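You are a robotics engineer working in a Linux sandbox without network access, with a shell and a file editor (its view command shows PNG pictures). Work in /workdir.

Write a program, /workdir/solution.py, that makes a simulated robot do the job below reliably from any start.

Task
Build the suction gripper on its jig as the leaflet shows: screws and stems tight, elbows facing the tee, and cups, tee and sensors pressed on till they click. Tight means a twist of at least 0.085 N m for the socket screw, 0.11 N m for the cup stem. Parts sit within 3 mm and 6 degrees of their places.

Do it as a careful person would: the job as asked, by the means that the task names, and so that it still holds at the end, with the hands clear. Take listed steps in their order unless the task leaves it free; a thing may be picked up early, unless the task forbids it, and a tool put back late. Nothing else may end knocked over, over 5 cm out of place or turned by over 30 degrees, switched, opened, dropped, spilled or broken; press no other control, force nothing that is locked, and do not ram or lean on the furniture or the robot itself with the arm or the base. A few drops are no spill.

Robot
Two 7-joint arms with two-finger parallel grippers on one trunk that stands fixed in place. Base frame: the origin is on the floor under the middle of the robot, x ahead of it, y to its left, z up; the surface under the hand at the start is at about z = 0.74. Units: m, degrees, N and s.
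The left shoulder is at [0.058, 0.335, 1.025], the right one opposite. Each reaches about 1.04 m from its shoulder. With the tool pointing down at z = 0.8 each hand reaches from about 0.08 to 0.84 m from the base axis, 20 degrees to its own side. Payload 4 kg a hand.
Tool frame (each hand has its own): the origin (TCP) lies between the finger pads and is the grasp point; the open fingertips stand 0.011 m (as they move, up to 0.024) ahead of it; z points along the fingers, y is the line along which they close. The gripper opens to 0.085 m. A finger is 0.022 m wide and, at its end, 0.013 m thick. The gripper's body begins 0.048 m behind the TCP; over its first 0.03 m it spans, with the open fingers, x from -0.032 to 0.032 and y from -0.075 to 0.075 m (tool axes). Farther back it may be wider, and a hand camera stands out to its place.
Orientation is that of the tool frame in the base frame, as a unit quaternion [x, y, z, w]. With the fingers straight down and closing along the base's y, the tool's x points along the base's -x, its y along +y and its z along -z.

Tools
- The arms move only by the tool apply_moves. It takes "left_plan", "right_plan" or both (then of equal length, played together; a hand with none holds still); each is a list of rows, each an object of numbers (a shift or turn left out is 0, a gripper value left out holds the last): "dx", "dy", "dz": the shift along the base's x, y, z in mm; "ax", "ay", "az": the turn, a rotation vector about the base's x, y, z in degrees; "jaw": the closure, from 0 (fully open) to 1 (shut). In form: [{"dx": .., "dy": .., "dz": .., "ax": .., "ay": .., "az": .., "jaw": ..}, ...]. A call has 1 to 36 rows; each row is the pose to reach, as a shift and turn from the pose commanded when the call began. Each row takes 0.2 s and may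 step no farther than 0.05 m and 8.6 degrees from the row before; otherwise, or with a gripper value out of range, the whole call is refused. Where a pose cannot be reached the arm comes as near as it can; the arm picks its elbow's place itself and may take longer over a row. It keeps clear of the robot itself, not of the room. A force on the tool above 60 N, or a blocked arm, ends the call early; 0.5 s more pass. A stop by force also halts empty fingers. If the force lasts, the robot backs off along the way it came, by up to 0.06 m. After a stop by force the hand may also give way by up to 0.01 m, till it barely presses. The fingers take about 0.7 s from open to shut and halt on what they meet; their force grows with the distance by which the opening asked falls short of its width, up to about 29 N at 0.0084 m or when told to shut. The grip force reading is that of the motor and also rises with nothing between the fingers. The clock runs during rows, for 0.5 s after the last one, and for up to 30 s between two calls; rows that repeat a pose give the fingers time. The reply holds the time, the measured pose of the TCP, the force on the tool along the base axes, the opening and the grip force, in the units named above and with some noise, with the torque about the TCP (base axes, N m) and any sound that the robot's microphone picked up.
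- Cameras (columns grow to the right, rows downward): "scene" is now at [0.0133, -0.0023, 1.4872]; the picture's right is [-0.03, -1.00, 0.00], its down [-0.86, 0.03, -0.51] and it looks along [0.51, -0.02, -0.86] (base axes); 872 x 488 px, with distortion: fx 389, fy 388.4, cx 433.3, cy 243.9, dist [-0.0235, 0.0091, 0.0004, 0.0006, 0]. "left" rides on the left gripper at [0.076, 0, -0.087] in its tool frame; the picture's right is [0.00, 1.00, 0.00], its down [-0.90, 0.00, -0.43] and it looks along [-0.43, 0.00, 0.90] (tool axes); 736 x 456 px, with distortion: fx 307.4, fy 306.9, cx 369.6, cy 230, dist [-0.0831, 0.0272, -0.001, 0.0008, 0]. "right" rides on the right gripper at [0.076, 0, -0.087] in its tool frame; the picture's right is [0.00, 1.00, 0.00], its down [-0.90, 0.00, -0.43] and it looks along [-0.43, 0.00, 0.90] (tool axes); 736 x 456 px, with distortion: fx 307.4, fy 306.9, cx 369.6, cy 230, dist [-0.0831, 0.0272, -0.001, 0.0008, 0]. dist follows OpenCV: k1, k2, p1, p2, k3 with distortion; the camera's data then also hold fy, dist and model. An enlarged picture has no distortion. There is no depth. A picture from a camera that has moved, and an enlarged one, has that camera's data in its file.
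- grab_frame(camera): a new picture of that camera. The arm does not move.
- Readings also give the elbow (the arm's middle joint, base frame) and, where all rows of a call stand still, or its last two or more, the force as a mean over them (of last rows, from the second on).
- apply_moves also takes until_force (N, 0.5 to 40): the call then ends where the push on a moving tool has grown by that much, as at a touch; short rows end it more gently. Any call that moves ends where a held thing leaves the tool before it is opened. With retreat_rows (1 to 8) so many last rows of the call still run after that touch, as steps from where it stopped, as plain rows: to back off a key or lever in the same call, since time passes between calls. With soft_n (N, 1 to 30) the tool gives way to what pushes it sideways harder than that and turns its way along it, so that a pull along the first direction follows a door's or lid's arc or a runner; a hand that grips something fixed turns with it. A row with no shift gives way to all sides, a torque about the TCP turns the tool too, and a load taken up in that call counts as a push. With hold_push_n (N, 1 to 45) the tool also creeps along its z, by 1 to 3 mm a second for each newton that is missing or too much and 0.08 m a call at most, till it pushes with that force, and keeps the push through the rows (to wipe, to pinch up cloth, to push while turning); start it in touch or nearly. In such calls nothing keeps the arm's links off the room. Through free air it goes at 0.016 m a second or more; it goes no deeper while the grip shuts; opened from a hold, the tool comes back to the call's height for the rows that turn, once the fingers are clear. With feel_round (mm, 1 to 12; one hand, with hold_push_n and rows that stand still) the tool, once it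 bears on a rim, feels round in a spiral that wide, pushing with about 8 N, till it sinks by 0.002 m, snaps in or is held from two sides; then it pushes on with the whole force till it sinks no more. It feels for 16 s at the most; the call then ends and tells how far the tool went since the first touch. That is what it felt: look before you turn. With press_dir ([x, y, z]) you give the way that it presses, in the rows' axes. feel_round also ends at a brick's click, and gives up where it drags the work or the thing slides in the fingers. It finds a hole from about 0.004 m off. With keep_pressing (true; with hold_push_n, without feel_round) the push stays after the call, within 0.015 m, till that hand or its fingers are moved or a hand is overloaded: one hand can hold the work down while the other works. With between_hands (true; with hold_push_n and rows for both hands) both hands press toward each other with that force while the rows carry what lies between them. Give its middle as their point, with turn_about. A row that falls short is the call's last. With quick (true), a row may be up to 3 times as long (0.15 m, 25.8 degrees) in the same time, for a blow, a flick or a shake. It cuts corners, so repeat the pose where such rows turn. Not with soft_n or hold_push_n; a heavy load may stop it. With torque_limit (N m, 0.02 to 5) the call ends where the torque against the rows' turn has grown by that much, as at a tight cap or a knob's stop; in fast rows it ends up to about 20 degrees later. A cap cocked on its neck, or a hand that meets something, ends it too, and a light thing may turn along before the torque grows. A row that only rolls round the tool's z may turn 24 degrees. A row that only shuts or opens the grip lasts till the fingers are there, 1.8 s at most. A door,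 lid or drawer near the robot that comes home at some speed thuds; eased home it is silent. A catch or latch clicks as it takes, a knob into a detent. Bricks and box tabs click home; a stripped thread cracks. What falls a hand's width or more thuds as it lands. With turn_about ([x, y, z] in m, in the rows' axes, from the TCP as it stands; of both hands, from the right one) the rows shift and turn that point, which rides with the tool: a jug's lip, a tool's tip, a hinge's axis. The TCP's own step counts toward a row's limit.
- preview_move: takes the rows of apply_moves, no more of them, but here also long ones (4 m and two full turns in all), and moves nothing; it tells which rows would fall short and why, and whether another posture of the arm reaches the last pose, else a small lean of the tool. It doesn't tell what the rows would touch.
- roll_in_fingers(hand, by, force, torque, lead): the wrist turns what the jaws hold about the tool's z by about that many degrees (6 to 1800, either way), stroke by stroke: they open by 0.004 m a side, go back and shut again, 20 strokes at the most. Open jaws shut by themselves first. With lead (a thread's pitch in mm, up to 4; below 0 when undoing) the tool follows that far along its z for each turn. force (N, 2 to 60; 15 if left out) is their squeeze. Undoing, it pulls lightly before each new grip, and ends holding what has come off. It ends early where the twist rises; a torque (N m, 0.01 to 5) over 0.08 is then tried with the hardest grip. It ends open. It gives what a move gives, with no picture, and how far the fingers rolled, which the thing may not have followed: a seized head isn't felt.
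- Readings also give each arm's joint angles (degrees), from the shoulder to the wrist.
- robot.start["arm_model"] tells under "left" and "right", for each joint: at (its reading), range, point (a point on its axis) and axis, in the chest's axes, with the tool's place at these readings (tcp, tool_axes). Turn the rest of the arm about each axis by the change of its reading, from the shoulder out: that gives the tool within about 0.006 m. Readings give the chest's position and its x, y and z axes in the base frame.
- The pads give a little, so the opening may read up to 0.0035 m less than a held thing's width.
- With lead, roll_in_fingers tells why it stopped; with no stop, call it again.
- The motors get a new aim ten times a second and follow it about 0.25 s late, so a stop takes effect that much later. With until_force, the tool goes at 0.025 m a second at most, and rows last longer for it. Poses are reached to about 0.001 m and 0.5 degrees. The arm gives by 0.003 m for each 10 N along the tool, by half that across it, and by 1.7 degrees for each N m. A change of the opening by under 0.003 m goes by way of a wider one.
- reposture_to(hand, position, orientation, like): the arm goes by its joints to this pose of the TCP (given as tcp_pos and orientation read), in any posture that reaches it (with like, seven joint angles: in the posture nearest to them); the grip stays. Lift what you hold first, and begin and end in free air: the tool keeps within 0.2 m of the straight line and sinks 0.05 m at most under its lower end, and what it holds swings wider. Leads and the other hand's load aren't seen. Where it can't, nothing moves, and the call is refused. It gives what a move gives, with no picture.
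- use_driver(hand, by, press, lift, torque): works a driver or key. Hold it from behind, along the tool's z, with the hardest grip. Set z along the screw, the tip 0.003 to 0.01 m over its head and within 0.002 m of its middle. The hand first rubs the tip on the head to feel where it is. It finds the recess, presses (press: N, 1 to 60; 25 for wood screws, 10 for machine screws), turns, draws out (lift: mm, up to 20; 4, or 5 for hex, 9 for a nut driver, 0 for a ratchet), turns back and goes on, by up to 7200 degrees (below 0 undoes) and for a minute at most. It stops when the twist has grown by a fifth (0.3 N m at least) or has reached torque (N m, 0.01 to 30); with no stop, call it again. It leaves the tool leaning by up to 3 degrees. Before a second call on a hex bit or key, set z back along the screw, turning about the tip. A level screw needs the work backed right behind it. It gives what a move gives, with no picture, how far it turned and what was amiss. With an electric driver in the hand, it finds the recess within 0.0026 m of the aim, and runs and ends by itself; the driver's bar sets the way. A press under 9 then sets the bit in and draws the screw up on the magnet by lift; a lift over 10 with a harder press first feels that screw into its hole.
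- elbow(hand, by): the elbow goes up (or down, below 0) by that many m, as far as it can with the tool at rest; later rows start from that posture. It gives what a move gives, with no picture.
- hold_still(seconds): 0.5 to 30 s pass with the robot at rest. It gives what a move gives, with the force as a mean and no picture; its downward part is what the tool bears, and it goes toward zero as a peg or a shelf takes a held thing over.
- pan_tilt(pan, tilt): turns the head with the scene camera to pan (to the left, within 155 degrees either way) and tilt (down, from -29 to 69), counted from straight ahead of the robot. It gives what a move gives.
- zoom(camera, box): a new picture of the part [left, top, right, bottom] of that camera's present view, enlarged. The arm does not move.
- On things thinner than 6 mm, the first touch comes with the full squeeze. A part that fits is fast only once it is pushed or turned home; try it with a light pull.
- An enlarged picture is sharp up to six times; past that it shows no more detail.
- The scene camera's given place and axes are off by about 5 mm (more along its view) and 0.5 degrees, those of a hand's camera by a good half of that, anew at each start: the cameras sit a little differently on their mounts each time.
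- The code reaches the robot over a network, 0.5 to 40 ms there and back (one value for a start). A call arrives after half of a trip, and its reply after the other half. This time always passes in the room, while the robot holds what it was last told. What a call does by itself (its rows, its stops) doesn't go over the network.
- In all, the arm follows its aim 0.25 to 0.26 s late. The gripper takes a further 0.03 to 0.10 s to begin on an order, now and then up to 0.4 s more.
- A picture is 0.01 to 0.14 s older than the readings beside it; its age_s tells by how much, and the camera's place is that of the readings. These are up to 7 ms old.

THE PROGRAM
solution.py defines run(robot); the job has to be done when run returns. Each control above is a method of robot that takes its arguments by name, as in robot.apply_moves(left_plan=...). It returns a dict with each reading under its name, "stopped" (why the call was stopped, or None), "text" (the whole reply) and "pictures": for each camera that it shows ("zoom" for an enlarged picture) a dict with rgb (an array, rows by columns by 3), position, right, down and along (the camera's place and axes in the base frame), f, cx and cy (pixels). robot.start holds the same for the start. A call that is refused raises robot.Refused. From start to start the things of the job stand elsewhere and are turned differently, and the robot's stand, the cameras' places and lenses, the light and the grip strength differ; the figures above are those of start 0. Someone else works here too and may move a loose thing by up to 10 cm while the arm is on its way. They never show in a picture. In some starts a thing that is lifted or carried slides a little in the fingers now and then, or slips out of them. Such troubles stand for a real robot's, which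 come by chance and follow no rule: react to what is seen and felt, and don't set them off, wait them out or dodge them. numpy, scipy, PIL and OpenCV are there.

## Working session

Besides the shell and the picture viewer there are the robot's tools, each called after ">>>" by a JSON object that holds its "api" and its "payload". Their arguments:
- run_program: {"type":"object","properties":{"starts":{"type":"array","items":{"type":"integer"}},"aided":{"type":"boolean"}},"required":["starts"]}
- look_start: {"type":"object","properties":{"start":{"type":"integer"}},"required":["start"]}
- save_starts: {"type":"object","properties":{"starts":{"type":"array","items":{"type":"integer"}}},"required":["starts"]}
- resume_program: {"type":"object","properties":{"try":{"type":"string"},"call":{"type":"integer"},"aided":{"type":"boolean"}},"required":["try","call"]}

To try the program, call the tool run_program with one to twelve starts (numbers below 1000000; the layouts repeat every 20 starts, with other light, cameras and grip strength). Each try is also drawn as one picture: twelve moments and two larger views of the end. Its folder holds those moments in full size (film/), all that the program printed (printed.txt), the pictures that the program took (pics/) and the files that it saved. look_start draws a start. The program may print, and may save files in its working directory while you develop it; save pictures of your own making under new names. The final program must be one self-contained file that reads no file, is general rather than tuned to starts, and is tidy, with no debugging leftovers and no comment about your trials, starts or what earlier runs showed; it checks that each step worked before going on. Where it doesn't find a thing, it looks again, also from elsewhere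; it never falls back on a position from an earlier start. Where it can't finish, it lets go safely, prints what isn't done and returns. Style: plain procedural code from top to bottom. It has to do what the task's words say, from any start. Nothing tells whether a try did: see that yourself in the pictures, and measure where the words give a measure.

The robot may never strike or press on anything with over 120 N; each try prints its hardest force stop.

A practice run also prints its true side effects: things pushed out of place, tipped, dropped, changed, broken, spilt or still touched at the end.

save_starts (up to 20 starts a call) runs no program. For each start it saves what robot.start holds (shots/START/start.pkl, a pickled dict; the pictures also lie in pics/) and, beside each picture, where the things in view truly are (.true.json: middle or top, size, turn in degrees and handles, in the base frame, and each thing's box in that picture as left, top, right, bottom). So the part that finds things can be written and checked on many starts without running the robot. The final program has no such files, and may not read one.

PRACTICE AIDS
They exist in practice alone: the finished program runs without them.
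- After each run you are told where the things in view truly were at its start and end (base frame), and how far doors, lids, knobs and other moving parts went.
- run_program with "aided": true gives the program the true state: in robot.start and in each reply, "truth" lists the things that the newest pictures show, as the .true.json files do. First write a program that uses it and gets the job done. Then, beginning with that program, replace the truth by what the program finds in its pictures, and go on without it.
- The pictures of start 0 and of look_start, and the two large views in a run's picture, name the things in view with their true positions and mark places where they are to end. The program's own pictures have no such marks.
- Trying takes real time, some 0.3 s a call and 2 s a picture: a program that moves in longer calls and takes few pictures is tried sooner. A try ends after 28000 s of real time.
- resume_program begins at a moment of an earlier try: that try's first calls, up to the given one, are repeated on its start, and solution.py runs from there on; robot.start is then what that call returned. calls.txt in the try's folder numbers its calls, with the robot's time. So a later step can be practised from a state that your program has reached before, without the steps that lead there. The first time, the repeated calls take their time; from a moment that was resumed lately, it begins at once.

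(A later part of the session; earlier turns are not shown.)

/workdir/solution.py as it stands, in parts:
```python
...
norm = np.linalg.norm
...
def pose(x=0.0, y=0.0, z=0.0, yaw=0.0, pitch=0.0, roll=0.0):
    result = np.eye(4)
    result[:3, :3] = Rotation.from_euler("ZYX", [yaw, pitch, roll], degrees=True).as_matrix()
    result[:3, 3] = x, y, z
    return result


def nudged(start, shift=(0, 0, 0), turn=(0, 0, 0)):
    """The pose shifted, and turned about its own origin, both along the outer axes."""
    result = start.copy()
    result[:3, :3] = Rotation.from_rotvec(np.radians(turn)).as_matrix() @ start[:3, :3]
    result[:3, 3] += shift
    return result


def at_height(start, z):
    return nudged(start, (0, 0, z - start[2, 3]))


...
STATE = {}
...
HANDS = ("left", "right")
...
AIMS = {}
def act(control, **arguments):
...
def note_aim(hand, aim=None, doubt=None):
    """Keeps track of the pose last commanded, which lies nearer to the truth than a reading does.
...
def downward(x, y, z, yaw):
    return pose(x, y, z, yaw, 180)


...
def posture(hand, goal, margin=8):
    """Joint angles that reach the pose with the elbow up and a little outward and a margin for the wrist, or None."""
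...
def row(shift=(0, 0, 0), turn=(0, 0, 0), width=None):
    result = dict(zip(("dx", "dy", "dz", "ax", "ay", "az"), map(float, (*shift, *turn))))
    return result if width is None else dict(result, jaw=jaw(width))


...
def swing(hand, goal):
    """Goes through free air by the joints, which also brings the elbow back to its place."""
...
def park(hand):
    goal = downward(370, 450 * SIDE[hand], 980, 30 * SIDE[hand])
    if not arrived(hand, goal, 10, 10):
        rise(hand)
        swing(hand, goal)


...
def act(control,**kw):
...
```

```bash
cd /workdir; cat src/h_building.py src/z_run.py; cat dev/hooks.py dev/main_drop.py; cat dev/mk.sh
```

```text
# ---------------------------------------------------------------- building in

def landmarks(point):
    """The assembly as a shape with only those edges near the point that have no play: no fittings, no hexagons."""
    edges = np.vstack([BODIES[name]["edges"] for name in BUILT if kind_of(name) in ("block", "dowel", "bar", "stem")])
    x, y, z = (edges[:, :3] - (*point[:2], TABLE + PARTS["stem"].seat)).T
    return dict(joined(*(BODIES[name] for name in BUILT)), skin=NOTHING["skin"],
                edges=edges[(np.hypot(x, y) < 75) & (abs(z - 14.5) > 6.5)])


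def sight_assembly(picture, name, screen):
    """Finds in a hand's picture what the part goes on. Notes the assembly's pose, and tells whether it was seen."""
    base, on_jig = STATE["assembly"], name in ("block", "bar")
    shape = BODIES["jig"] if on_jig else landmarks(seat_of(name)[:3, 3])
    screen = joined(screen, *(BODIES[other] for other in (BUILT if on_jig else ["jig"])))
    shape, turns = placed(shape, inv(base)), [0] if on_jig else np.arange(-4.5, 4.6, 0.5)
    guess, _ = best_match(picture, shape, [nudged(base, turn=(0, 0, a)) for a in turns], grid(3, 0.75), 1, screen)
    seen, share = fitted([picture], shape, guess, (1.6, 1.6, 0.5, 0.1, 0.1, 3), screen, 1.5, base)
    if share > 0.35 and on_jig:
        put("jig", seen @ inv(base) @ THINGS["jig"])
        note_assembly(seen @ pose(yaw=-turn_between(base, seen)[2]))
    elif share > 0.35:
        note_assembly(seen)
    return share > 0.35


def view_of(hand, name):
    """A picture of the part's place on the assembly."""
    part = PARTS[kind_of(name)]
    return photo(hand, seat_of(name, part.entry - part.seat)[:3, 3], 210 if name in ("block", "bar") else 130)


def push_down(depth, force):
    hand = LOAD["hand"]
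    glide(hand, nudged(AIMS[hand][0], (0, 0, -depth)), step=1.2, until_force=force)


def is_fast(hand):
    """Tries the held part with a light pull."""
    start = AIMS[hand][0]
    for _ in range(7):
        play(hand, [row((0, 0, 0.9))] * 3)
        if reading(hand, "mean force")[2] < -1.8:
            glide(hand, start)
            return True
    return False


def press_till_click(hand):
    most = 0.7 * float(reading(hand, "gripper_force"))
    for force in np.linspace(8, most, 5):
        if STATE["clicked"] or not holding():
            break
        play(hand, [row()] * 5, hold_push_n=force)
    return STATE["clicked"] or (holding() and is_fast(hand))


def about(hand, point):
    return ((point - AIMS[hand][0][:3, 3]) / 1000).tolist()


def start_thread(hand):
    """Gives the held part its first turn under a light push, and tells whether the thread has caught."""
    start = AIMS[hand][0]
    angle = np.clip((160 - SIDE[hand] * reading(hand, "joint angles")[6]) / 0.9, 60, 295)
    play(hand, [row(turn=(0, 0, -angle * part)) for part in np.linspace(0, 1, 37)[1:]],
         hold_push_n=4, turn_about=about(hand, load_pose()[:3, 3]))
    if holding() and is_fast(hand):
        return True
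    follow(hand, route(AIMS[hand][0], nudged(start, (0, 0, 14)), spin=-turn_between(start, AIMS[hand][0])[2] % 360))
    return False


def tool_over(name, turn, height):
    """The tool's pose with the held part that high over its entry.

    The end of the bar dips when a sensor is pressed into it, so a sensor leans outward by as much.
    """
    part = PARTS[kind_of(name)]
    dip = 2.5 * np.sign(STEPS[name][0]) * (kind_of(name) == "sensor")
    return seat_of(name, part.entry - part.seat + height) @ pose(pitch=dip) @ pose(yaw=turn) @ inv(LOAD["pose"])


def insert():
    """Brings the held part to its seat and puts it in: home, clicked, or with its thread caught."""
    name, hand = LOAD["name"], LOAD["hand"]
    kind = kind_of(name)
    part = PARTS[kind]
    depth = part.entry - part.seat
    turn = placing(hand, name, LOAD["pose"], LOAD["width"])
    if turn is None or not carry(tool_over(name, turn, 9)):
        return False
    STATE["clicked"], presses = False, 0
    for attempt in range(7):
        if not holding() or presses == 2:
            return False
        picture = view_of(hand, name)
        measure_load(picture)
        sight_assembly(picture, name, load_screen(picture))
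        if lean(LOAD["pose"]) < 150:
            return False
        entry = seat_of(name, depth)
        glide(hand, tool_over(name, turn, 3))
        push_down(depth + 5, 4 if kind == "cup" else 5)
        sunk = entry[2, 3] - load_pose()[2, 3]
        if sunk < -1.5:
            for key in ("pose", "prior"):
                LOAD[key] = nudged(LOAD[key], (0, 0, -sunk))
        elif sunk < part.inside and attempt >= 2 and holding():
            play(hand, [row()] * 3, hold_push_n=6 if kind == "cup" else 9, feel_round=3)
        elif 3 < sunk < depth - 1.5 and kind not in THREADS and holding():
            push_down(depth + 2 - sunk, 8)
        if STATE["clicked"] or not holding():
            return STATE["clicked"]
        if entry[2, 3] - load_pose()[2, 3] >= part.inside:
            if kind not in FASTENED or (start_thread(hand) if kind in THREADS else press_till_click(hand)):
                return True
            presses += kind in CLICKING
        start = AIMS[hand][0]
        glide(hand, nudged(start, (0, 0, entry[2, 3] + 9 - load_pose()[2, 3])), step=4)
        glide(hand, tool_over(name, turn, 9))
    return False


def rolling(angle):
    """Rows that roll a tool that points down, counter-clockwise as seen from above."""
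    count = int(abs(angle) / 24) + 1
    return [row(turn=(0, 0, angle * part)) for part in np.arange(1, count + 1) / count]


def run_down(hand, name):
    """Turns a part down its thread in long strokes, with a grip so light that it slips at the end.

    At a screw the fingertips keep just over the dowels, and so lose its head shortly before it is home.
    """
    kind, width = kind_of(name), top_width(name)
    height = TABLE + (94.2 if kind == "screw" else PARTS[kind].entry + PARTS[kind].grip - 3)
    set_opening(hand, width + 8)
    glide(hand, downward(*seat_of(name)[:2, 3], height + tip(width), tool_yaw(tool(hand))))
    for _ in range(THREADS[kind].strokes):
        back = rolling(np.clip(SIDE[hand] * reading(hand, "joint angles")[6] + 150, 10, 320))
        play(hand, back + [dict(back[-1], jaw=jaw(width - 6))])
        stroke = rolling(-300)
        if opening(hand) < width - 3 or play(hand, stroke + [dict(stroke[-1], jaw=jaw(width + 8))])["stopped"]:
            break
    set_opening(hand, width + 8)
    glide(hand, nudged(AIMS[hand][0], (0, 0, 4)))
    play(hand, rolling(SIDE[hand] * reading(hand, "joint angles")[6]))


def twist(hand, axis):
    """The twist in N m with which the gripped part resists being tightened."""
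    lever = np.array(about(hand, axis))
    return (reading(hand, "ft_torque") - np.cross(lever, reading(hand, "wrist_force")))[2]


def surely_over(twists, least):
    """Tells whether the last few noisy readings show a twist over the least one."""
    return any(np.mean(twists[-count:]) > least + 0.065 / np.sqrt(count) for count in range(1, len(twists) + 1))


def tighten(hand, name):
    """Tightens a screw by its head or a stem by its hexagon, and tells whether the twist was reached.

    The screw is held off the middle of the pads and turned in short strokes, as the dowels stand beside it.
    """
    kind, seat = kind_of(name), seat_of(name)
    width, spare, height, aside, sweep, pace = (9, 7, 14.8, 7, 52, 5) if kind == "screw" else (18, 10, 14.5, 0, 100, 3)
    facing = wrapped(heading(seat[:3, 0]) - tool_yaw(tool(hand)), 180) + tool_yaw(tool(hand))
    level = downward(*seat[:2, 3], seat[2, 3] + height + tip(width), facing)
    level = level @ pose(x=aside * np.sign(level[:3, 0] @ (seat[:3, 3] - STATE["assembly"][:3, 3])))
    centre = pose(*seat[:3, 3])
    set_opening(hand, width + spare)
    glide(hand, at_height(centre @ pose(yaw=sweep / 2) @ inv(centre) @ level, tool(hand)[2, 3]))
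    for stroke in range(40):
        left = sweep - 7 * (stroke % 3)
        glide(hand, centre @ pose(yaw=left - sweep / 2) @ inv(centre) @ level, step=6)
        if not close_on(hand, width):
            break
        reply = play(hand, [row(turn=(0, 0, -angle)) for angle in np.linspace(0, left, left // pace + 1)[1:]],
                     turn_about=about(hand, seat[:3, 3]), torque_limit=THREADS[kind].tight)
        twists = []
        while reply["stopped"] and turn_between(level, tool(hand))[2] > -sweep / 2 and len(twists) < 50:
            play(hand, [row(turn=(0, 0, -2.5))], turn_about=about(hand, seat[:3, 3]))
            twists.append(twist(hand, seat[:3, 3]))
            if surely_over(twists, THREADS[kind].tight + 0.012):
                return True
        set_opening(hand, width + spare)
    return False


def seen_on_assembly(picture, name):
    """The part's pose at or over its seat, as a hand's picture shows it; None if it does not."""
    kind = kind_of(name)
    own = placed(fingers(picture["opening"]), picture["tool"])
    if not sight_assembly(picture, name, joined(own, placed(SHAPES[kind], seat_of(name)))):
        return None
    seat = seat_of(name)
    screen = hiding(picture, seat[:3, 3], [name])
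    lifts = np.outer(np.arange(-1, PARTS[kind].entry - PARTS[kind].seat + 2), (0, 0, 1))
    span = 0 if kind in ROUND else 30 if kind in ("stem", "elbow") else 6
    turns = np.linspace(-span, span, 1 + 2 * int(span * size_of(kind) / 200))
    frame, score = best_match(picture, SHAPES[kind], [nudged(seat, turn=(0, 0, a)) for a in turns], lifts, 1, screen)
    leeway = 2 if name in ("block", "bar") else 0.4
    frame, share = fitted([picture], SHAPES[kind], frame, (leeway, leeway, 1, 0.5, 0.5, 4), screen, 1.5 + leeway)
    return frame if score + min(share, 2 * score) > 0.68 else None


def is_home(name, frame):
    return frame is not None and frame[2, 3] < seat_of(name)[2, 3] + 2.5


def inspect(hand, name, views):
    """The part's pose at or over its seat, or None. Looks from so many other sides too till it is seen home."""
    frame = seen_on_assembly(view_of(hand, name), name)
    top = seat_of(name, SHAPES[kind_of(name)]["corners"][:, 2].max() + 2)[:3, 3]
    for hand, goal in itertools.islice(viewpoints(top), views):
        if is_home(name, frame):
            break
        travel(hand, goal, WIDE)
        seen = seen_on_assembly(view_of(hand, name), name)
        frame = frame if seen is None else seen
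    return frame


def let_go():
    withdraw(LOAD["hand"], 28 if kind_of(LOAD["name"]) == "stem" else LOAD["width"] + 9)


def screw_home(hand, name):
    """Turns in a part whose thread has caught, and tells whether it stays in its seat."""
    run_down(hand, name)
    for _ in range(2):
        if tighten(hand, name):
            return True
        let_go()
        if seen_on_assembly(view_of(hand, name), name) is None:
            return False
    FLAWS.append(f"{name} could not be shown to be tight")
    return True


def fetch_and_insert(name, grip):
    """Does with a gripped part what the grip was chosen for. Tells whether it went into its seat."""
    in_seat = grip.use == "build in" and norm((load_pose() - seat_of(name))[:2, 3]) < 3
    if in_seat and kind_of(name) in FASTENED and is_fast(grip.hand):
        return True
    lift(grip.hand)
    return (grip.use == "build in" or (grip.use == "hand over" and hand_over())) and insert()


def bring_home(name, grip):
    """Goes on with a gripped part till it has left the fingers. Tells whether it then sits in its place."""
    kind, done = kind_of(name), fetch_and_insert(name, grip)
    hand = LOAD["hand"]
    LAST_SEEN[name] = np.array([*load_pose()[:2, 3], TABLE + 20])
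    if not done and holding():
        set_down()
        return False
    if not done and norm((load_pose() - seat_of(name))[:2, 3]) > 25:
        return False
    done = done and (kind not in THREADS or screw_home(hand, name))
    let_go()
    if done and kind in FASTENED:
        return True
    frame = inspect(hand, name, 3 if done else 1)
    if frame is not None:
        put(name, frame)
    return kind not in FASTENED and is_home(name, frame)


def build_in(name):
    """Fetches a part from wherever it is and builds it in. Tells whether it sits in its place."""
    tried = []
    for _ in range(24):
        if name not in THINGS and not (search(name) or search(name)):
            return False
        grip = choose_grip(name, tried)
        if grip is None:
            push_out(name)
            tried.clear()
            continue
        tried.append(grip)
        if pick(name, grip) and bring_home(name, grip):
            BUILT.append(name)
            note_assembly(THINGS[name] if name in ("block", "bar") else STATE["assembly"])
            return True
    return False


# ---------------------------------------------------------------- the last touches

def pinch(place, width):
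    """Shuts the fingers lightly across a thing, which swings it into line. The place is that of the fingertips."""
    goals = [(hand, place @ pose(yaw=yaw, pitch=180) @ pose(z=-tip(width))) for hand in HANDS for yaw in (0, 180)]
    for hand, goal in sorted(goals, key=lambda pair: -SIDE[pair[0]] * place[1, 3]):
        if posture(hand, goal) is not None and travel(hand, goal @ pose(z=-60), width + 18):
            glide(hand, goal, step=5, until_force=6)
            if arrived(hand, goal):
                set_opening(hand, width - 3)
            withdraw(hand, width + 18, 60)
            return


def askew(name):
    """By how much a part is turned from its place, or for the bar from the jig; None if it is not seen there."""
    for hand, goal in itertools.islice(viewpoints(seat_of(name, 45)[:3, 3]), 4):
        travel(hand, goal, WIDE)
        frame = seen_on_assembly(view_of(hand, name), name)
        if is_home(name, frame):
            wanted = THINGS["jig"] if name == "bar" else seat_of(name)
            return wrapped(heading(frame[:3, 0]) - heading(wanted[:3, 0]), PARTS[kind_of(name)].period)
    return None


def line_up(name, allowed):
    """Turns the bar square to the jig, which leaves it some play, or an elbow to face the tee."""
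    turn = askew(name)
    for _ in range(4):
        if turn is None or abs(turn) < allowed:
            break
        if name == "bar":
            pinch(THINGS["jig"] @ pose(84, 0, PARTS["bar"].seat + 2), 44)
        else:
            pinch(seat_of(name) @ pose(26, 0, 4), 12)
        turn = askew(name)
    if turn is None or abs(turn) > 1.7 * allowed:
        FLAWS.append(f"{name} could not be shown to be in line")


def build():
    if survey() and all(build_in(name) for name in STEPS):
        for name, allowed in (("elbow 1", 3), ("elbow 2", 3), ("bar", 0.7)):
            line_up(name, allowed)


def run(robot):
    STATE["robot"] = robot
    act("hold_still", seconds=0.5)
    for hand in HANDS:
        note_aim(hand)
    try:
        build()
    except robot.Refused as refusal:
        FLAWS.append(f"a move was refused ({refusal})")
    if LOAD and holding():
        set_down()
    for hand in HANDS:
        park(hand)
    undone = FLAWS + [f"{name} is not built in" for name in STEPS if name not in BUILT]
    print("Not done: " + "; ".join(undone) if undone else "The gripper is built.")

# ---- dev hooks
import pickle,sys,time,traceback
OUT=open('out.txt','w',buffering=1); DEPTH=[0]; NPIC=[0]; CAP=[2400]; TAG=['']
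def desc(T): return '(%.1f %.1f %.1f y%.1f l%.1f)'%(*T[:3,3],heading(T[:3,0]),lean(T))
def short(v):
    if isinstance(v,np.ndarray): return desc(v) if v.shape==(4,4) else str(np.round(v,1).tolist()) if v.size<8 else 'arr'
    if isinstance(v,(float,np.floating)): return '%.2f'%v
    if isinstance(v,dict): return 'pic%d'%v['n'] if 'n' in v else '.'
    if isinstance(v,(list,tuple)): return '['+' '.join(short(x) for x in v[:6])+']'
    return str(v)
def log(*a): print('%6.1f'%STATE.get('reading',{}).get('clock',0),' '*DEPTH[0]+' '.join(x if isinstance(x,str) else short(x) for x in a),file=OUT)
_photo=photo; _act=act; NCALL=[0]
def act(control,**kw):
    r=_act(control,**kw); NCALL[0]+=1
    if r.get('clock',0)>CAP[0]: raise RuntimeError('dev time cap')
    if control=='zoom': STATE['raw']=camera_pose(r['pictures']['zoom'])
    if 'truth' in r and control in('zoom','grab_frame'): STATE['truth']=r['truth']
    heard=[l for l in r['text'].splitlines() if 'heard' in l]
    if control!='zoom' and (r['stopped'] or heard or 'hold_push_n' in kw):
        h=kw.get('hand') or ('left' if 'left_plan' in kw else 'right')
        log('! #%d'%NCALL[0],h,measured(h),'F',reading(h,'wrist_force'),'op',opening(h),*heard,str(r['stopped'] or '').replace('the force on the tool changed by as much as was asked','force').replace('; the commanded pose is now the measured','')[:110],str({k:round(float(v),1) for k,v in kw.items() if k in('hold_push_n','feel_round')} or ''))
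    return r
def photo(camera,point=None,span=None):
    p=_photo(camera,point,span)
    q={k:v for k,v in p.items() if k!='rgb'}; q['png']=cv2.imencode('.jpg',p['rgb'],[cv2.IMWRITE_JPEG_QUALITY,97])[1]
    q.update(raw=STATE['raw'],tag=TAG[0] or sys._getframe(1).f_code.co_name,point=point,truth=STATE.get('truth'),reading={k:v for k,v in STATE['reading'].items() if k not in('pictures','truth','text')},mount=MOUNTS[camera].copy(),scene_mount=MOUNTS['scene'].copy(),
      things=dict(THINGS),load=dict(LOAD),built=list(BUILT),assembly=STATE.get('assembly'),n=NPIC[0],call=NCALL[0])
    with open('pics.pkl','ab') as f: pickle.dump(q,f)
    p['n']=NPIC[0]; NPIC[0]+=1
    return p
def truth_near(name,point):
    word={'dowel':'pin'}.get(kind_of(name),kind_of(name))
    c=[t for t in STATE.get('truth') or [] if t['name'].endswith(word)]
    if not c: return ''
    t=min(c,key=lambda t:norm(np.array(t['centre'])*1000-point))
    return 'TRUE %s y%s t%s'%(short(np.array(t['centre'])*1000-point),t['yaw'],t['tilt'])
def traced(fname,enter=True,after=None):
    f=globals()[fname]
    def g(*a,**k):
        if enter: log('>',fname,'#%d'%NCALL[0],*a)
        DEPTH[0]+=1; t=time.process_time()
        try: r=f(*a,**k)
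        finally: DEPTH[0]-=1
        t=time.process_time()-t
        log("<",fname,*(() if enter else a[:1] if fname=="choose_grip" else a[:3]),'=',r,*(after(r,*a) if after else ()),'%.0fs'%t if t>2 else '')
        return r
    globals()[fname]=g
def _mid(name,T): return carried(T,middle(SHAPES[kind_of(name)]))
def _where(name): return (THINGS[name],truth_near(name,BODIES[name]['centre'])) if name in THINGS else ()
for n in 'survey build_in search push_out hand_over set_down insert tighten run_down'.split(): traced(n)
_screw_home=screw_home
def screw_home(h,n):
    r=_screw_home(h,n)
    if 'truth' in STATE['robot'].start:
        withdraw(h,28 if 'stem' in n else 18,20); view_of(h,n); log('< ended',n,truth_near(n,_mid(n,seat_of(n))))
    return r
for n in 'calibrate find_fixture measure_fixture choose_grip pick carry is_fast start_thread press_till_click inspect sight_assembly askew pinch'.split(): traced(n,False)
traced('look',False,lambda r,h,n:_where(n)); traced('examine',True,lambda r,n,*a:_where(n))
traced('find_loose_parts',False,lambda r,p:[x for n in THINGS if n not in TRAY_SLOTS for x in ('\n          ',n,THINGS[n])])
traced('measure_load',False,lambda r,p:(LOAD['pose'],'prior',LOAD['prior'],truth_near(LOAD['name'],_mid(LOAD['name'],load_pose()))))
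traced('seen_on_assembly',False,lambda r,p,n:('seat',seat_of(n),truth_near(n,_mid(n,seat_of(n)))))
traced('push_down',False,lambda r,*a:('foot',load_pose()))
_twist=twist
def twist(h,a):
    r=_twist(h,a); log('twist',r,'yaw',tool_yaw(tool(h)),'op',opening(h)); return r
_fitted=fitted; _best=best_match; _sight=sightings
def fitted(pictures,*a,**k):
    r=_fitted(pictures,*a,**k)
    who=sys._getframe(1).f_code.co_name
    if who not in('fitted_part','matched'): log('  fit',who,pictures,'share',r[1])
    return r
def best_match(*a,**k):
    r=_best(*a,**k); who=sys._getframe(1).f_code.co_name
    if who in('seen_on_assembly',): log('  fit match',who,r[1])
    return r
def sightings(kind,pictures,*a,**k):
    r=_sight(kind,pictures,*a,**k)
    if sys._getframe(1).f_code.co_name!='find_loose_parts': log('  sightings',pictures,*[x for s,f in r for x in (s,f)])
    return r
_matched=matched
def matched(p,*a):
    r=_matched(p,*a); log('  fit matched',p,r[0],r[1]); return r

# ---- forced drops (practice only)
class PartCap(Exception): pass
DROPS={}; RNG=[None]; LIMIT=[1e9]; CAP[0]=3000
_follow=follow
def follow(hand,poses,width=None,**o):
    poses=list(poses); name=LOAD.get('name')
    if sys._getframe(1).f_code.co_name=='carry' and sys._getframe(3).f_code.co_name=='insert' and DROPS.get(name,0)>0:
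        DROPS[name]-=1; i=int(RNG[0].integers(1,max(len(poses)-1,2)))
        if i>20: _follow(hand,poses[:i-10]); poses=poses[i-10:]; i=10
        start=AIMS[hand][0]
        rows=[row(f[:3,3]-start[:3,3],turn_between(start,f),LOAD['width']+9 if k>=i else None) for k,f in enumerate(poses[:i+2])]
        r=play(hand,rows); set_opening(hand,LOAD['width']+12); set_opening(hand,0)
        log('FORCED drop',name,'at',inv(THINGS['jig'])@load_pose()); return r
    return _follow(hand,poses,width,**o)
_act2=act
def act(control,**kw):
    r=_act2(control,**kw)
    if r.get('clock',0)>LIMIT[0]: LIMIT[0]=1e9; raise PartCap()
    return r
_push=push_out; PUSHES=collections.Counter()
def push_out(name):
    PUSHES[name]+=1; log('nogrip',name,inv(THINGS['jig'])@THINGS[name])
    if PUSHES[name]>3: raise PartCap()
    return _push(name)
def build():
    RNG[0]=np.random.default_rng(int(abs(sum(STATE['robot'].start['left_tcp_pos'])*1e5)))
    early=RNG[0].random()<0.34
    for n in STEPS:
        k=kind_of(n)
        DROPS[n]=(dict(block=2,dowel=1,bar=3,screw=1,stem=1).get(k,0) if early else 0 if k in('block','dowel','bar','screw') else int(RNG[0].random()<0.7))
    log('drops',str(DROPS))
    if not survey(): return
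    for n in STEPS:
        k=kind_of(n)
        if early and k=='elbow': break
        if k in('elbow','spacer','cup') and 'stem '+n[-1] not in BUILT: continue
        if k in('spacer','cup') and 'elbow '+n[-1] not in BUILT: continue
        if k=='cup' and 'spacer '+n[-1] not in BUILT: continue
        LIMIT[0]=STATE['reading']['clock']+300+220*DROPS[n]
        try: ok=build_in(n)
        except PartCap: ok=False
        LIMIT[0]=1e9
        if not ok:
            log('FAILED',n)
            for h in HANDS: note_aim(h)
            if LOAD and holding(): set_down()
            overview()
            if k in('block','bar') or (k=='dowel' and n=='dowel 2' and 'dowel 1' not in BUILT): break

_run=run
def run(robot):
    try: _run(robot)
    except Exception:
        traceback.print_exc(file=OUT); print("STOPPED BY", repr(sys.exc_info()[1]))
    log('end', *BUILT)
#!/bin/sh
cd /workdir; cat $(ls src/[a-z]_*.py) dev/hooks.py ${1:-dev/main.py} > solution.py; python3 -m py_compile solution.py
```

```bash
cd /workdir; cat dev/ed.py dev/lib.py dev/main.py dev/t18.py dev/t12.py; cat dev/t1.py | head -60; ls runs | tail -30
```

```text
import os; os.chdir('/workdir')
def _f(f): return [ 'src/'+x for x in os.listdir('src') if x.startswith(f+'_')][0] if len(f)==1 else f
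def sub(f,a,b):
    f=_f(f); s=open(f).read(); assert s.count(a)>=1,(f,a); open(f,'w').write(s.replace(a,b))
def between(f,a,b,new):
    f=_f(f); s=open(f).read(); i=s.index(a); j=s.index(b,i) if b else len(s); open(f,'w').write(s[:i]+new+s[j:])
import sys,pickle,glob,json,time
sys.path.insert(0,'/workdir/dev')
from mont import mont
for _f in sorted(glob.glob('/workdir/src/[a-z]_*.py')): exec(compile(open(_f).read(),_f,'exec'))
np.set_printoptions(suppress=True,precision=2,linewidth=170)
def oldpic(entry):
    import fit as F
    q=F.corr(entry); c=np.eye(4); c[:3,:3]=np.stack([q['right'],q['down'],q['along']],1); c[:3,3]=q['position']*1000
    return dict(rgb=q['rgb'],camera=c,f=q['f'],centre=np.array([q['cx'],q['cy']]))
def overlay(pic,shape,frame,screen=NOTHING,im=None,col=(255,0,255),crop=None,size=None):
    im=pic['rgb'].copy() if im is None else im
    e=outline(shape,frame,pic['camera'][:3,3],screen,1500); px=drawn(pic,e,frame)[0] if len(e) else np.zeros((0,2))
    k=1;o=np.zeros(2)
    if crop:
        c=project(pic,carried(frame,shape['corners'])); m=(c.min(0)+c.max(0))/2; half=np.ptp(c,axis=0).max()/2*crop; k=size/2/half; o=m-half
        im=cv2.warpAffine(im,np.array([[k,0,-o[0]*k],[0,k,-o[1]*k]]),(size,size),flags=cv2.INTER_CUBIC)
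    for u,v in (px-o)*k:
        if abs(u)<5000 and abs(v)<5000: cv2.circle(im,(int(round(u*16)),int(round(v*16))),14,col,-1,cv2.LINE_AA,4)
    return im
def label(im,t):
    im=np.ascontiguousarray(im); cv2.putText(im,t,(3,14),0,0.45,(0,0,0),3); cv2.putText(im,t,(3,14),0,0.45,(255,255,0),1); return im
def desc(T): return '(%.1f %.1f %.1f) yaw %.1f lean %.1f'%(*T[:3,3],heading(T[:3,0]),lean(T))
def opened(q): return dict(q,rgb=cv2.imdecode(q['png'],1))
def load(run,packed=False):
    run=sorted(glob.glob('/workdir/runs/'+run) or glob.glob('/workdir/runs/'+run+'*'))[0] if not run.startswith('/') else run
    out=[]
    with open(run+'/pics.pkl','rb') as f:
        while True:
            try: q=pickle.load(f)
            except EOFError: break
            q['size']=np.array(cv2.imdecode(q['png'],1).shape[1::-1]); out.append(q if packed else opened(q))
    return out
class FakeRobot:
    class Refused(Exception): pass
    start={'arm_model':pickle.load(open('/workdir/runs/016_start0/arm.pkl','rb')),'chest position':[0.0006,0.0002,1.0254],'pictures':pickle.load(open('/workdir/shots/0/start.pkl','rb'))['pictures']}
STATE['robot']=FakeRobot()
def restore(p):
    THINGS.clear();BODIES.clear();LOAD.clear();BUILT[:]=p['built'];LOAD.update(p['load'])
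    for n,T in p['things'].items(): put(n,T)
    STATE['assembly']=p['assembly'];STATE['reading']=p['reading'];MOUNTS[p['source']]=p['mount']
    if 'jig' in THINGS: STATE["views"] = [THINGS["jig"][:3, 3] + (55, y, 0) for y in (-270, 0, 270)]

_run=run
def run(robot):
    try: _run(robot)
    except Exception:
        traceback.print_exc(file=OUT); print("STOPPED BY", repr(sys.exc_info()[1]))
    log('end', *BUILT)
# recognised() on the examine dataset: t18.py part nparts kinds...
import os,sys; sys.path.insert(0,'/workdir/dev')
from lib import *
EX,DET=pickle.load(open('/tmp/ds.pkl','rb')); seen=set(); R=collections.defaultdict(list); TT=collections.Counter(); n=0
for k,d in enumerate(EX):
    kind=kind_of(d['name']); t=d['truth']; pos=np.array(t['centre'])*1000 if t else d['point']
    key=(d['run'],kind,tuple(pos//10),t and t['tilt']//10)
    if key in seen or (d['run']=='023_start24' and d['pics'][0]['n']>66): continue
    seen.add(key); n+=1
    if n%int(sys.argv[2])!=int(sys.argv[1]) or (sys.argv[3:] and kind not in sys.argv[3:] and str(k) not in sys.argv[3:]): continue
    ps=[opened(p) for p in d['pics']]; restore(ps[0]); t0=time.time()
    fit,fr=recognised(kind,ps,d['point'],18+size_of(kind)/5,[o for o in LOOSE if o not in BUILT and size_of(kind)>75]); TT[kind]+=time.time()-t0
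    if t is None or fr is None: R[kind].append('%s#%d:%d'%('neg' if t is None else 'NONE',k,100*fit)); continue
    e=norm(carried(fr,middle(SHAPES[kind]))-pos); tl=lean(fr); dt=min(abs(tl-t['tilt']),abs(180-tl-t['tilt']) if kind in('dowel','spacer','elbow') else 99)
    R[kind].append('%d'%(100*fit)+('[#%d e%.0f t%.0f/%d]'%(k,e,tl,t['tilt']) if e>2.6 or dt>5 else '^' if 10<t['tilt']%90<76 else ''))
for k in sorted(R): print(k,'%.0fs each'%(TT[k]/len(R[k])),' '.join(R[k]))
# no-grip statistics for random fallen poses
import sys
args=sys.argv[1:]; sys.argv=sys.argv[:1]
exec(open('/workdir/dev/t1.py').read())
rng=np.random.default_rng(int(args[0])); names=args[2:] or list(STEPS)
names=[n.replace('_',' ') for n in names]
C=collections.defaultdict(collections.Counter); bad=[]
t0=time.time()
while time.time()-t0<float(args[1]):
    n=int(rng.integers(12)); name=names[rng.integers(len(names))]; layout(n); kind=kind_of(name)
    if name not in THINGS: continue
    for o in STEPS:
        if o==name: break
        BUILT.append(o); put(o,seat_of(o))
    src=BODIES[name]['centre']; forget(name)
    for _ in range(200):
        p=src+(seat_of(name)[:3,3]-src)*rng.random()+np.r_[rng.normal(0,30,2),0]
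        pl=free_places(kind,p[None],True)
        if kind=='bar': pl=pl[1:]
        if not len(pl): continue
        ways=[(0,0),*[w for w in PARTS[kind].fallen if kind!='bar' or w==(90,90)]]; w=ways[rng.integers(len(ways))]
        if kind in PINS and rng.random()<.8: w=ways[1]
        T=resting(kind,pl[0]+(0,0,.3),rng.uniform(0,360),*w)
        if clearance(SHAPES[kind],nudged(T,(0,0,1)))>0.2: break
    else: continue
    if rng.random()<.5 and pl[0][2]<741:
        d=around(36,1,0)[rng.integers(36)]
        for _ in range(60):
            if clearance(SHAPES[kind],nudged(T,d+(0,0,1)))<0.3: break
            T=nudged(T,d)
    put(name,T); t=time.time(); g=choose_grip(name,[]); t=time.time()-t
    C[kind][g.use if g else 'NONE']+=1; C[kind]['maxt']=max(C[kind]['maxt'],int(t))
    if g is None: print(n,name,w,desc(inv(THINGS['jig'])@T),'near',[o for o in BODIES if o!=name and distance(SHAPES[kind],T,BODIES[o])<15],flush=True)
for k,v in C.items(): print(k,dict(v))
exec(open('/workdir/dev/lib.py').read())
import os
def layout(n):
    THINGS.clear();BODIES.clear();BUILT.clear()
    T=json.load(open('shots/%d/pics/000_scene.true.json'%n)); T=T if isinstance(T,list) else T['things']
    if n<12:
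        f='/tmp/lay%d.pkl'%n
        if not os.path.exists(f):
            P=load('017_start%d'%n); wide,near=P[4],P[5]
            find_fixture("jig", near, (450, 0), range(60, 121, 5), 260, 6)
            find_fixture("tray", near, THINGS["jig"][:2, 3] + (40, 230), range(-44, 45, 4), 150, 6)
            find_fixture("leaflet", wide, THINGS["jig"][:2, 3] + (270, 0), range(-30, 31, 3), 220, 8)
            pickle.dump(dict(THINGS),open(f,'wb'))
        for k,v in pickle.load(open(f,'rb')).items(): put(k,v)
    STATE["views"] = [THINGS["jig"][:3, 3] + (55, y, 0) for y in (-270, 0, 270)]
    note_assembly(THINGS['jig']); put("neighbour", pose(*THINGS["jig"][:3, 3]))
    for name, slot in TRAY_SLOTS.items(): put(name, THINGS["tray"] @ pose(*slot))
    for name in STEPS:
        if name in TRAY_SLOTS: continue
        c=[x for x in T if x['name'].endswith(kind_of(name))]; i=int(name[-1])-1 if name[-1].isdigit() else 0
        if i>=len(c): continue
        x=c[i]; put(name,resting(kind_of(name),(x['centre'][0]*1000,x['centre'][1]*1000,x['foot_top_z'][0]*1000),x['yaw']))
    if 'bar' in THINGS: put('rest',at_height(THINGS['bar'],TABLE))
if __name__=='__main__' and len(sys.argv)>1:
  for n in map(int,sys.argv[1:]):
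    layout(n); out=[]
    for name in STEPS:
        if name in THINGS:
            g=choose_grip(name,[])
            if g is None: out.append('%s NONE %s'%(name,desc(THINGS[name])))
            elif g.use!='build in' or room_for(name,g)<4 or g.spare<14: out.append('%s:%s %s w%.1f s%d r%.1f %s'%(name,g.use[0],g.hand[0],g.width,g.spare,room_for(name,g),desc(THINGS[name])))
        BUILT.append(name); put(name,seat_of(name))
    print(n,desc(THINGS['jig']),' | '.join(out))
018_start0
019_start0
020_start0
021_start1
021_start2
021_start3
022_start10
022_start11
022_start12
022_start13
022_start14
022_start15
022_start4
022_start5
022_start6
022_start7
022_start8
022_start9
023_start16
023_start17
023_start18
023_start19
023_start20
023_start21
023_start22
023_start23
023_start24
023_start25
023_start26
023_start27
```

```bash
cd /workdir; cat > dev/p24.py <<'EOF'

def run(robot):
    STATE["robot"] = robot
    act("hold_still", seconds=0.5)
    for hand in HANDS: note_aim(hand)
    for hand in HANDS: park(hand)
    m=robot.start["arm_model"]["left"]; L=norm(np.array(m["tcp"])-np.array(m["point"][5]))*1000; print("L",L)
    out=open("probe.txt","w",buffering=1)
    hand="left"
    for y in (300,150,0,-150,-300):
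      for (pitch,roll) in ((0,0),(-50,0),(-35,35),(-35,-35)):
        for z in (760,960):
          for yaw in (0,180):
            R=pose(pitch=pitch,roll=roll)@downward(0,0,0,yaw)
            goal=nudged(R,(520,y,z))
            if posture(hand,goal) is None: continue
            if z==760:
                up=at_height(goal,960)
                if posture(hand,up) is None: continue
            else: up=goal
            swing(hand,up)
            st=AIMS[hand][0]
            rows=[row((-10*i,0,z-st[2,3])) for i in range(0,36)]
            try: r=robot.preview_move(left_plan=rows)
            except robot.Refused as e: print("refused",e,file=out); continue
            w=(goal[:3,3]-goal[:3,2]*L)
            ok=[posture(hand,nudged(goal,(-10*i,0,0))) is not None for i in range(36)]
            print(y,pitch,roll,z,yaw,"wrist",w.round(),"own first bad",ok.index(False) if False in ok else None,"|",r["text"][:330].replace("\n"," "),file=out)
EOF
cat src/[a-d]_*.py dev/p24.py > solution.py; python3 -m py_compile solution.py
```

```text
(no output)
```

>>> {"api": "run_program", "payload": {"starts": [0], "aided": true}}

```text
start 0: the program ran to its end; ended at 625 s after 135 calls; force stops 0; side effects: none; picture: runs/024_start0/film.png
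truly, at the start (base frame, m): head block middle [0.432, -0.237, 0.76], turned -149.0 degrees; cross bar middle [0.561, 0.036, 0.76], turned -108.0 degrees; dowel pin middle [0.408, 0.215, 0.757], turned -93.0 degrees; banjo elbow middle [0.314, 0.04, 0.746], turned 118.0 degrees; brass spacer middle [0.313, -0.008, 0.745], turned -120.0 degrees; dowel pin middle [0.463, 0.211, 0.757], turned -93.0 degrees; banjo elbow middle [0.601, -0.137, 0.746], turned -100.0 degrees; brass spacer middle [0.642, 0.105, 0.745], turned 146.0 degrees; socket screw middle [0.414, 0.322, 0.755], turned -93.0 degrees; socket screw middle [0.411, 0.269, 0.755], turned -93.0 degrees; cup stem middle [0.469, 0.319, 0.772], turned -93.0 degrees; cup stem middle [0.466, 0.265, 0.772], turned -93.0 degrees; suction cup middle [0.538, -0.176, 0.749], turned -25.0 degrees; suction cup middle [0.344, -0.277, 0.749], turned 108.0 degrees; plate sensor middle [0.524, 0.316, 0.773], turned -93.0 degrees; plate sensor middle [0.521, 0.262, 0.773], turned -93.0 degrees
truly, at the end (base frame, m): head block middle [0.432, -0.237, 0.76], turned -149.0 degrees; cross bar middle [0.561, 0.036, 0.76], turned -108.0 degrees; dowel pin middle [0.408, 0.215, 0.757], turned -93.0 degrees; banjo elbow middle [0.314, 0.04, 0.746], turned 118.0 degrees; brass spacer middle [0.313, -0.008, 0.745], turned -120.0 degrees; dowel pin middle [0.463, 0.211, 0.757], turned -93.0 degrees; banjo elbow middle [0.601, -0.137, 0.746], turned -100.0 degrees; brass spacer middle [0.642, 0.105, 0.745], turned 146.0 degrees; socket screw middle [0.414, 0.322, 0.755], turned -93.0 degrees; socket screw middle [0.411, 0.269, 0.755], turned -93.0 degrees; cup stem middle [0.469, 0.319, 0.772], turned -93.0 degrees; cup stem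 middle [0.466, 0.265, 0.772], turned -93.0 degrees; suction cup middle [0.538, -0.176, 0.749], turned -25.0 degrees; suction cup middle [0.344, -0.277, 0.749], turned 108.0 degrees; plate sensor middle [0.524, 0.316, 0.773], turned -93.0 degrees; plate sensor middle [0.521, 0.262, 0.773], turned -93.0 degrees
L 309.50006462034867
```

```bash
cd /workdir; head -3 runs/024_start0/probe.txt; python3 - <<'EOF'
import re
for l in open('/workdir/runs/024_start0/probe.txt'):
    a,b=l.split('|',1) if '|' in l else (l,'')
    print(a.replace('own first bad','own'), b.strip()[:110])
EOF
```

```text
300 0 0 760 0 wrist [ 520.  300. 1070.] own first bad 22 | left hand would fall short: row 24, 25, 26, 27, 28, 29, 30, 31, 32, 33, 34, 35, 36 (row 24: joint 4 at its end (1 is at the shoulder); short by 0.006 m and 0.0 degrees; no clear posture reaches the last pose from here; it does with the tool turned by [0.0, 30.0, 0.0] degrees about the base axes)
300 0 0 760 180 wrist [ 520.  300. 1070.] own first bad 22 | left hand would fall short: row 24, 25, 26, 27, 28, 29, 30, 31, 32, 33, 34, 35, 36 (row 24: joint 4 at its end (1 is at the shoulder); short by 0.006 m and 0.0 degrees; no clear posture reaches the last pose from here; it does with the tool turned by [0.0, 30.0, 0.0] degrees about the base axes)
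300 0 0 960 0 wrist [ 520.  300. 1270.] own first bad None | left hand would fall short: row 34, 35, 36 (row 34: the arm would meet the robot's body; short by 0.013 m and 0.0 degrees; no clear posture reaches the last pose from here; it does with the tool turned by [0.0, 15.0, 0.0] degrees about the base axes)
300 0 0 760 0 wrist [ 520.  300. 1070.] own 22  left hand would fall short: row 24, 25, 26, 27, 28, 29, 30, 31, 32, 33, 34, 35, 36 (row 24: joint 4 at its end
300 0 0 760 180 wrist [ 520.  300. 1070.] own 22  left hand would fall short: row 24, 25, 26, 27, 28, 29, 30, 31, 32, 33, 34, 35, 36 (row 24: joint 4 at its end
300 0 0 960 0 wrist [ 520.  300. 1270.] own None  left hand would fall short: row 34, 35, 36 (row 34: the arm would meet the robot's body; short by 0.013 m and 
300 0 0 960 180 wrist [ 520.  300. 1270.] own None  every row is in reach
300 -50 0 960 0 wrist [ 283.  300. 1159.] own 2  left hand would fall short: row 5, 6, 7, 8, 9, 10, 11, 12, 13, 14, 15, 16, 17, 18, 19, 20, 21, 22, 23, 24, 25,
300 -50 0 960 180 wrist [ 283.  300. 1159.] own 2  left hand would fall short: row 5, 6, 7, 8, 9, 10, 11, 12, 13, 14, 15, 16, 17, 18, 19, 20, 21, 22, 23, 24, 25,
300 -35 35 760 0 wrist [375. 122. 968.] own 19  left hand would fall short: row 24, 25, 26, 27, 28, 29, 30, 31, 32, 33, 34, 35, 36 (row 24: joint 4 at its end
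300 -35 35 760 180 wrist [375. 122. 968.] own 19  left hand would fall short: row 24, 25, 26, 27, 28, 29, 30, 31, 32, 33, 34, 35, 36 (row 24: joint 4, 7 at its 
300 -35 35 960 0 wrist [ 375.  122. 1168.] own None  left hand would fall short: row 36 (row 36: the arm would meet the robot's body; short by 0.01 m and 0.0 degre
300 -35 35 960 180 wrist [ 375.  122. 1168.] own None  left hand would fall short: row 36 (row 36: the arm would meet the robot's body; short by 0.01 m and 0.0 degre
300 -35 -35 760 0 wrist [375. 478. 968.] own 12  left hand would fall short: row 16, 17, 18, 19, 20, 21, 22, 23, 24, 25, 26, 27, 28, 29, 30, 31, 32, 33, 34, 35
300 -35 -35 760 180 wrist [375. 478. 968.] own 12  left hand would fall short: row 16, 17, 18, 19, 20, 21, 22, 23, 24, 25, 26, 27, 28, 29, 30, 31, 32, 33, 34, 35
300 -35 -35 960 0 wrist [ 375.  478. 1168.] own 17  left hand would fall short: row 22, 23, 24, 25, 26, 27, 28, 29, 30, 31, 32, 33, 34, 35, 36 (row 22: joint 4 at
300 -35 -35 960 180 wrist [ 375.  478. 1168.] own 17  left hand would fall short: row 22, 23, 24, 25, 26, 27, 28, 29, 30, 31, 32, 33, 34, 35, 36 (row 22: joint 4 at
150 0 0 760 0 wrist [ 520.  150. 1070.] own 30  left hand would fall short: row 34, 35, 36 (row 34: joint 4 at its end (1 is at the shoulder); short by 0.009 
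150 0 0 760 180 wrist [ 520.  150. 1070.] own 30  left hand would fall short: row 34, 35, 36 (row 34: joint 4 at its end (1 is at the shoulder); short by 0.009 
150 0 0 960 0 wrist [ 520.  150. 1270.] own None  every row is in reach
150 0 0 960 180 wrist [ 520.  150. 1270.] own None  every row is in reach
150 -50 0 760 0 wrist [283. 150. 959.] own 7  left hand would fall short: row 11, 12, 13, 14, 15, 16, 17, 18, 19, 20, 21, 22, 23, 24, 25, 26, 27, 28, 29, 30
150 -50 0 760 180 wrist [283. 150. 959.] own 7  left hand would fall short: row 11, 12, 13, 14, 15, 16, 17, 18, 19, 20, 21, 22, 23, 24, 25, 26, 27, 28, 29, 30
150 -50 0 960 0 wrist [ 283.  150. 1159.] own 12  left hand would fall short: row 19, 20, 21, 22, 23, 24, 25, 26, 27, 28 (row 19: joint 4 at its end (1 is at th
150 -50 0 960 180 wrist [ 283.  150. 1159.] own 12  left hand would fall short: row 19, 20, 21, 22, 23, 24, 25, 26, 27, 28 (row 19: joint 4 at its end (1 is at th
150 -35 35 760 0 wrist [375. -28. 968.] own None  every row is in reach
150 -35 35 760 180 wrist [375. -28. 968.] own None  left hand would fall short: row 36 (row 36: the arm would meet the robot's body; short by 0.006 m and 0.0 degr
150 -35 35 960 0 wrist [ 375.  -28. 1168.] own None  left hand would fall short: row 36 (row 36: the arm would meet the robot's body; short by 0.012 m and 0.0 degr
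150 -35 35 960 180 wrist [ 375.  -28. 1168.] own None  left hand would fall short: row 36 (row 36: the arm would meet the robot's body; short by 0.012 m and 0.0 degr
150 -35 -35 760 0 wrist [375. 328. 968.] own 7  left hand would fall short: row 10, 11, 12, 13, 14, 15, 16, 17, 18, 19, 20, 21, 22, 23, 24, 25, 26, 27, 28, 29
150 -35 -35 760 180 wrist [375. 328. 968.] own 7  left hand would fall short: row 10, 11, 12, 13, 14, 15, 16, 17, 18, 19, 20, 21, 22, 23, 24, 25, 26, 27, 28, 29
150 -35 -35 960 0 wrist [ 375.  328. 1168.] own 11  left hand would fall short: row 15, 16, 17, 18, 19, 20, 21, 22, 23, 24, 25, 26, 27, 28, 29, 30, 31, 32, 33, 34
150 -35 -35 960 180 wrist [ 375.  328. 1168.] own 11  left hand would fall short: row 15, 16, 17, 18, 19, 20, 21, 22, 23, 24, 25, 26, 27, 28, 29, 30, 31, 32, 33, 34
0 0 0 760 0 wrist [ 520.    0. 1070.] own None  every row is in reach
0 0 0 760 180 wrist [ 520.   -0. 1070.] own None  every row is in reach
0 0 0 960 0 wrist [ 520.    0. 1270.] own None  every row is in reach
0 0 0 960 180 wrist [ 520.   -0. 1270.] own None  every row is in reach
0 -50 0 760 0 wrist [283.   0. 959.] own None  left hand would fall short: row 28, 29, 30, 31, 32, 33, 34, 35, 36 (row 28: the arm would meet the robot's bod
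0 -50 0 760 180 wrist [283.  -0. 959.] own 16  left hand would fall short: row 25, 26, 27, 28, 29, 30, 31, 32, 33, 34, 35, 36 (row 25: joint 6, 7 at its end 
0 -50 0 960 0 wrist [ 283.    0. 1159.] own None  left hand would fall short: row 28, 29, 30, 31, 32, 33, 34, 35, 36 (row 28: the arm would meet the robot's bod
0 -50 0 960 180 wrist [ 283.   -0. 1159.] own None  left hand would fall short: row 28, 29, 30, 31, 32, 33, 34, 35, 36 (row 28: the arm would meet the robot's bod
0 -35 35 760 0 wrist [ 375. -178.  968.] own None  every row is in reach
0 -35 35 760 180 wrist [ 375. -178.  968.] own None  every row is in reach
0 -35 35 960 0 wrist [ 375. -178. 1168.] own None  every row is in reach
0 -35 35 960 180 wrist [ 375. -178. 1168.] own None  every row is in reach
0 -35 -35 760 0 wrist [375. 178. 968.] own 13  left hand would fall short: row 16, 17, 18, 19, 20, 21, 22, 23, 24, 25, 26, 27, 28, 29, 30, 31, 32, 33, 34, 35
0 -35 -35 760 180 wrist [375. 178. 968.] own 13  left hand would fall short: row 16, 17, 18, 19, 20, 21, 22, 23, 24, 25, 26, 27, 28, 29, 30, 31, 32, 33, 34, 35
0 -35 -35 960 0 wrist [ 375.  178. 1168.] own 18  left hand would fall short: row 23, 24, 25, 26, 27, 28, 29, 30, 31, 32, 33, 34, 35, 36 (row 23: joint 4 at its
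0 -35 -35 960 180 wrist [ 375.  178. 1168.] own 18  left hand would fall short: row 23, 24, 25, 26, 27, 28, 29, 30, 31, 32, 33, 34, 35, 36 (row 23: joint 4 at its
-150 0 0 760 0 wrist [ 520. -150. 1070.] own None  every row is in reach
-150 0 0 760 180 wrist [ 520. -150. 1070.] own None  every row is in reach
-150 0 0 960 0 wrist [ 520. -150. 1270.] own None  every row is in reach
-150 0 0 960 180 wrist [ 520. -150. 1270.] own None  every row is in reach
-150 -50 0 760 0 wrist [ 283. -150.  959.] own None  every row is in reach
-150 -50 0 760 180 wrist [ 283. -150.  959.] own None  every row is in reach
-150 -50 0 960 0 wrist [ 283. -150. 1159.] own None  every row is in reach
-150 -50 0 960 180 wrist [ 283. -150. 1159.] own None  every row is in reach
-150 -35 -35 760 0 wrist [375.  28. 968.] own None  every row is in reach
-150 -35 -35 760 180 wrist [375.  28. 968.] own None  every row is in reach
-150 -35 -35 960 0 wrist [ 375.   28. 1168.] own None  every row is in reach
-150 -35 -35 960 180 wrist [ 375.   28. 1168.] own None  every row is in reach
-300 -50 0 760 0 wrist [ 283. -300.  959.] own None  left hand would fall short: row 14, 15, 16, 17, 18, 19, 20, 21, 22, 23, 24, 25, 26, 27, 28, 29, 30, 31, 32, 33
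-300 -50 0 760 180 wrist [ 283. -300.  959.] own None  left hand would fall short: row 14, 15, 16, 17, 18, 19, 20, 21, 22, 23, 24, 25, 26, 27, 28, 29, 30, 31, 32, 33
-300 -50 0 960 0 wrist [ 283. -300. 1159.] own None  left hand would fall short: row 21, 22, 23, 24, 25, 26, 27, 28, 29, 30, 31, 32, 33, 34, 35, 36 (row 21: the ar
-300 -50 0 960 180 wrist [ 283. -300. 1159.] own None  left hand would fall short: row 21, 22, 23, 24, 25, 26, 27, 28, 29, 30, 31, 32, 33, 34, 35, 36 (row 21: the ar
-300 -35 -35 760 0 wrist [ 375. -122.  968.] own None  every row is in reach
-300 -35 -35 760 180 wrist [ 375. -122.  968.] own None  every row is in reach
-300 -35 -35 960 0 wrist [ 375. -122. 1168.] own None  left hand would fall short: row 36 (row 36: the arm would meet the other arm; short by 0.01 m and 0.0 degrees;
-300 -35 -35 960 180 wrist [ 375. -122. 1168.] own None  left hand would fall short: row 35, 36 (row 35: the arm would meet the other arm; short by 0.005 m and 0.0 deg
```

```bash
cd /workdir; for r in runs/022* runs/023*; do grep -B3 -A2 "< carry.*= False" $r/out.txt | grep -v "fit" | awk -v r=$r '/FORCED/{f=1} /< carry.*False/{ if(!f) print r, prev, "//", $0; f=0} {prev=$0}' | cut -c1-260; done | head -50
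```

```text
runs/022_start10  141.7    ! #82 left (468.2 45.9 824.2 y-91.9 l179.0) F [1.3, -1.5, 1.5] op 0.00 stopped in row 7 (left hand): the held thing left the tool one  //  141.7   < carry (359.0 49.0 866.1 y-88.8 l180.0) = False 
runs/022_start12  697.1  > insert #353 //  697.1   < carry (359.8 155.8 907.8 y89.5 l180.0) = False 
runs/022_start5  290.4    ! #150 left (441.0 132.6 872.8 y53.2 l179.4) F [-0.6, -0.6, 0.9] op 0.00 stopped in row 11 (left hand): the held thing left the tool one  //  290.4   < carry (460.5 18.6 877.9 y59.4 l180.0) = False 
runs/022_start5  598.1  > hand_over #305 //  598.1   < carry (500.5 -175.3 847.4 y-90.0 l143.0) = False 
runs/022_start6  295.5    ! #150 left (422.3 137.2 867.0 y57.6 l179.6) F [0.2, -2.1, 1.3] op 0.00 stopped in row 13 (left hand): the held thing left the tool one  //  295.5   < carry (459.7 18.2 878.1 y60.4 l180.0) = False 
runs/022_start7  140.1    ! #81 left (507.4 2.4 868.4 y-88.5 l179.7) F [-1.3, -0.8, 0.5] op 0.00 stopped in row 10 (left hand): the held thing left the tool one  //  140.1   < carry (460.0 0.2 865.7 y-88.7 l180.0) = False 
runs/022_start9   85.0    ! #32 right (609.7 -291.6 807.4 y-29.8 l179.8) F [-0.4, 3.0, -0.4] op 0.00 stopped in row 9 (right hand): the held thing left the tool one  //   85.0   < carry (459.8 -50.1 853.9 y-0.2 l180.0) = False 
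runs/022_start9  423.0    ! #207 left (399.2 128.9 821.3 y48.8 l179.8) F [-0.7, -0.6, 0.5] op 0.00 stopped in row 10 (left hand): the held thing left the tool one  //  423.0   < carry (460.5 -31.1 878.0 y58.5 l180.0) = False 
runs/022_start9 1194.7    ! #589 right (459.0 7.6 907.9 y89.2 l179.9) F [0.1, 0.6, -0.1] op 0.20 heard: thud stopped in row 23 (right hand): the held thing left the tool one  // 1194.7   < carry (460.8 6.6 907.7 y89.2 l180.0) = False 
runs/023_start18 1970.0    ! #867 right (433.7 -108.5 792.9 y44.2 l168.6) F [-0.4, 0.3, -0.3] op 0.00 stopped in row 11 (right hand): the held thing left the tool one  // 1970.0   < carry (399.3 -139.8 856.7 y-90.0 l135.0) = False 
runs/023_start19 1838.2  > set_down #894 // 1844.4   < carry (310.6 -200.7 775.0 y135.1 l130.0) = False 
runs/023_start21 1733.7  > set_down #614 // 1733.7   < carry (410.3 -299.3 776.4 y-97.6 l180.0) = False 
runs/023_start23  331.2    ! #143 left (531.4 -88.2 804.1 y-84.7 l140.7) F [-0.4, 0.5, 1.5] op 0.00 stopped in row 19 (left hand): the held thing left the tool one  //  331.2   < carry (550.2 -124.9 844.5 y-90.0 l135.0) = False 
runs/023_start24 1262.5  > set_down #585 // 1272.8   < carry (358.7 -249.1 774.9 y-173.6 l130.0) = False 
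runs/023_start25  132.2    ! #80 right (456.7 3.6 873.0 y91.9 l179.7) F [-9.0, 0.1, 7.4] op 10.80 stopped in row 12 (right hand): the held thing left the tool one  //  132.2   < carry (460.1 1.7 866.5 y91.7 l180.0) = False 
```

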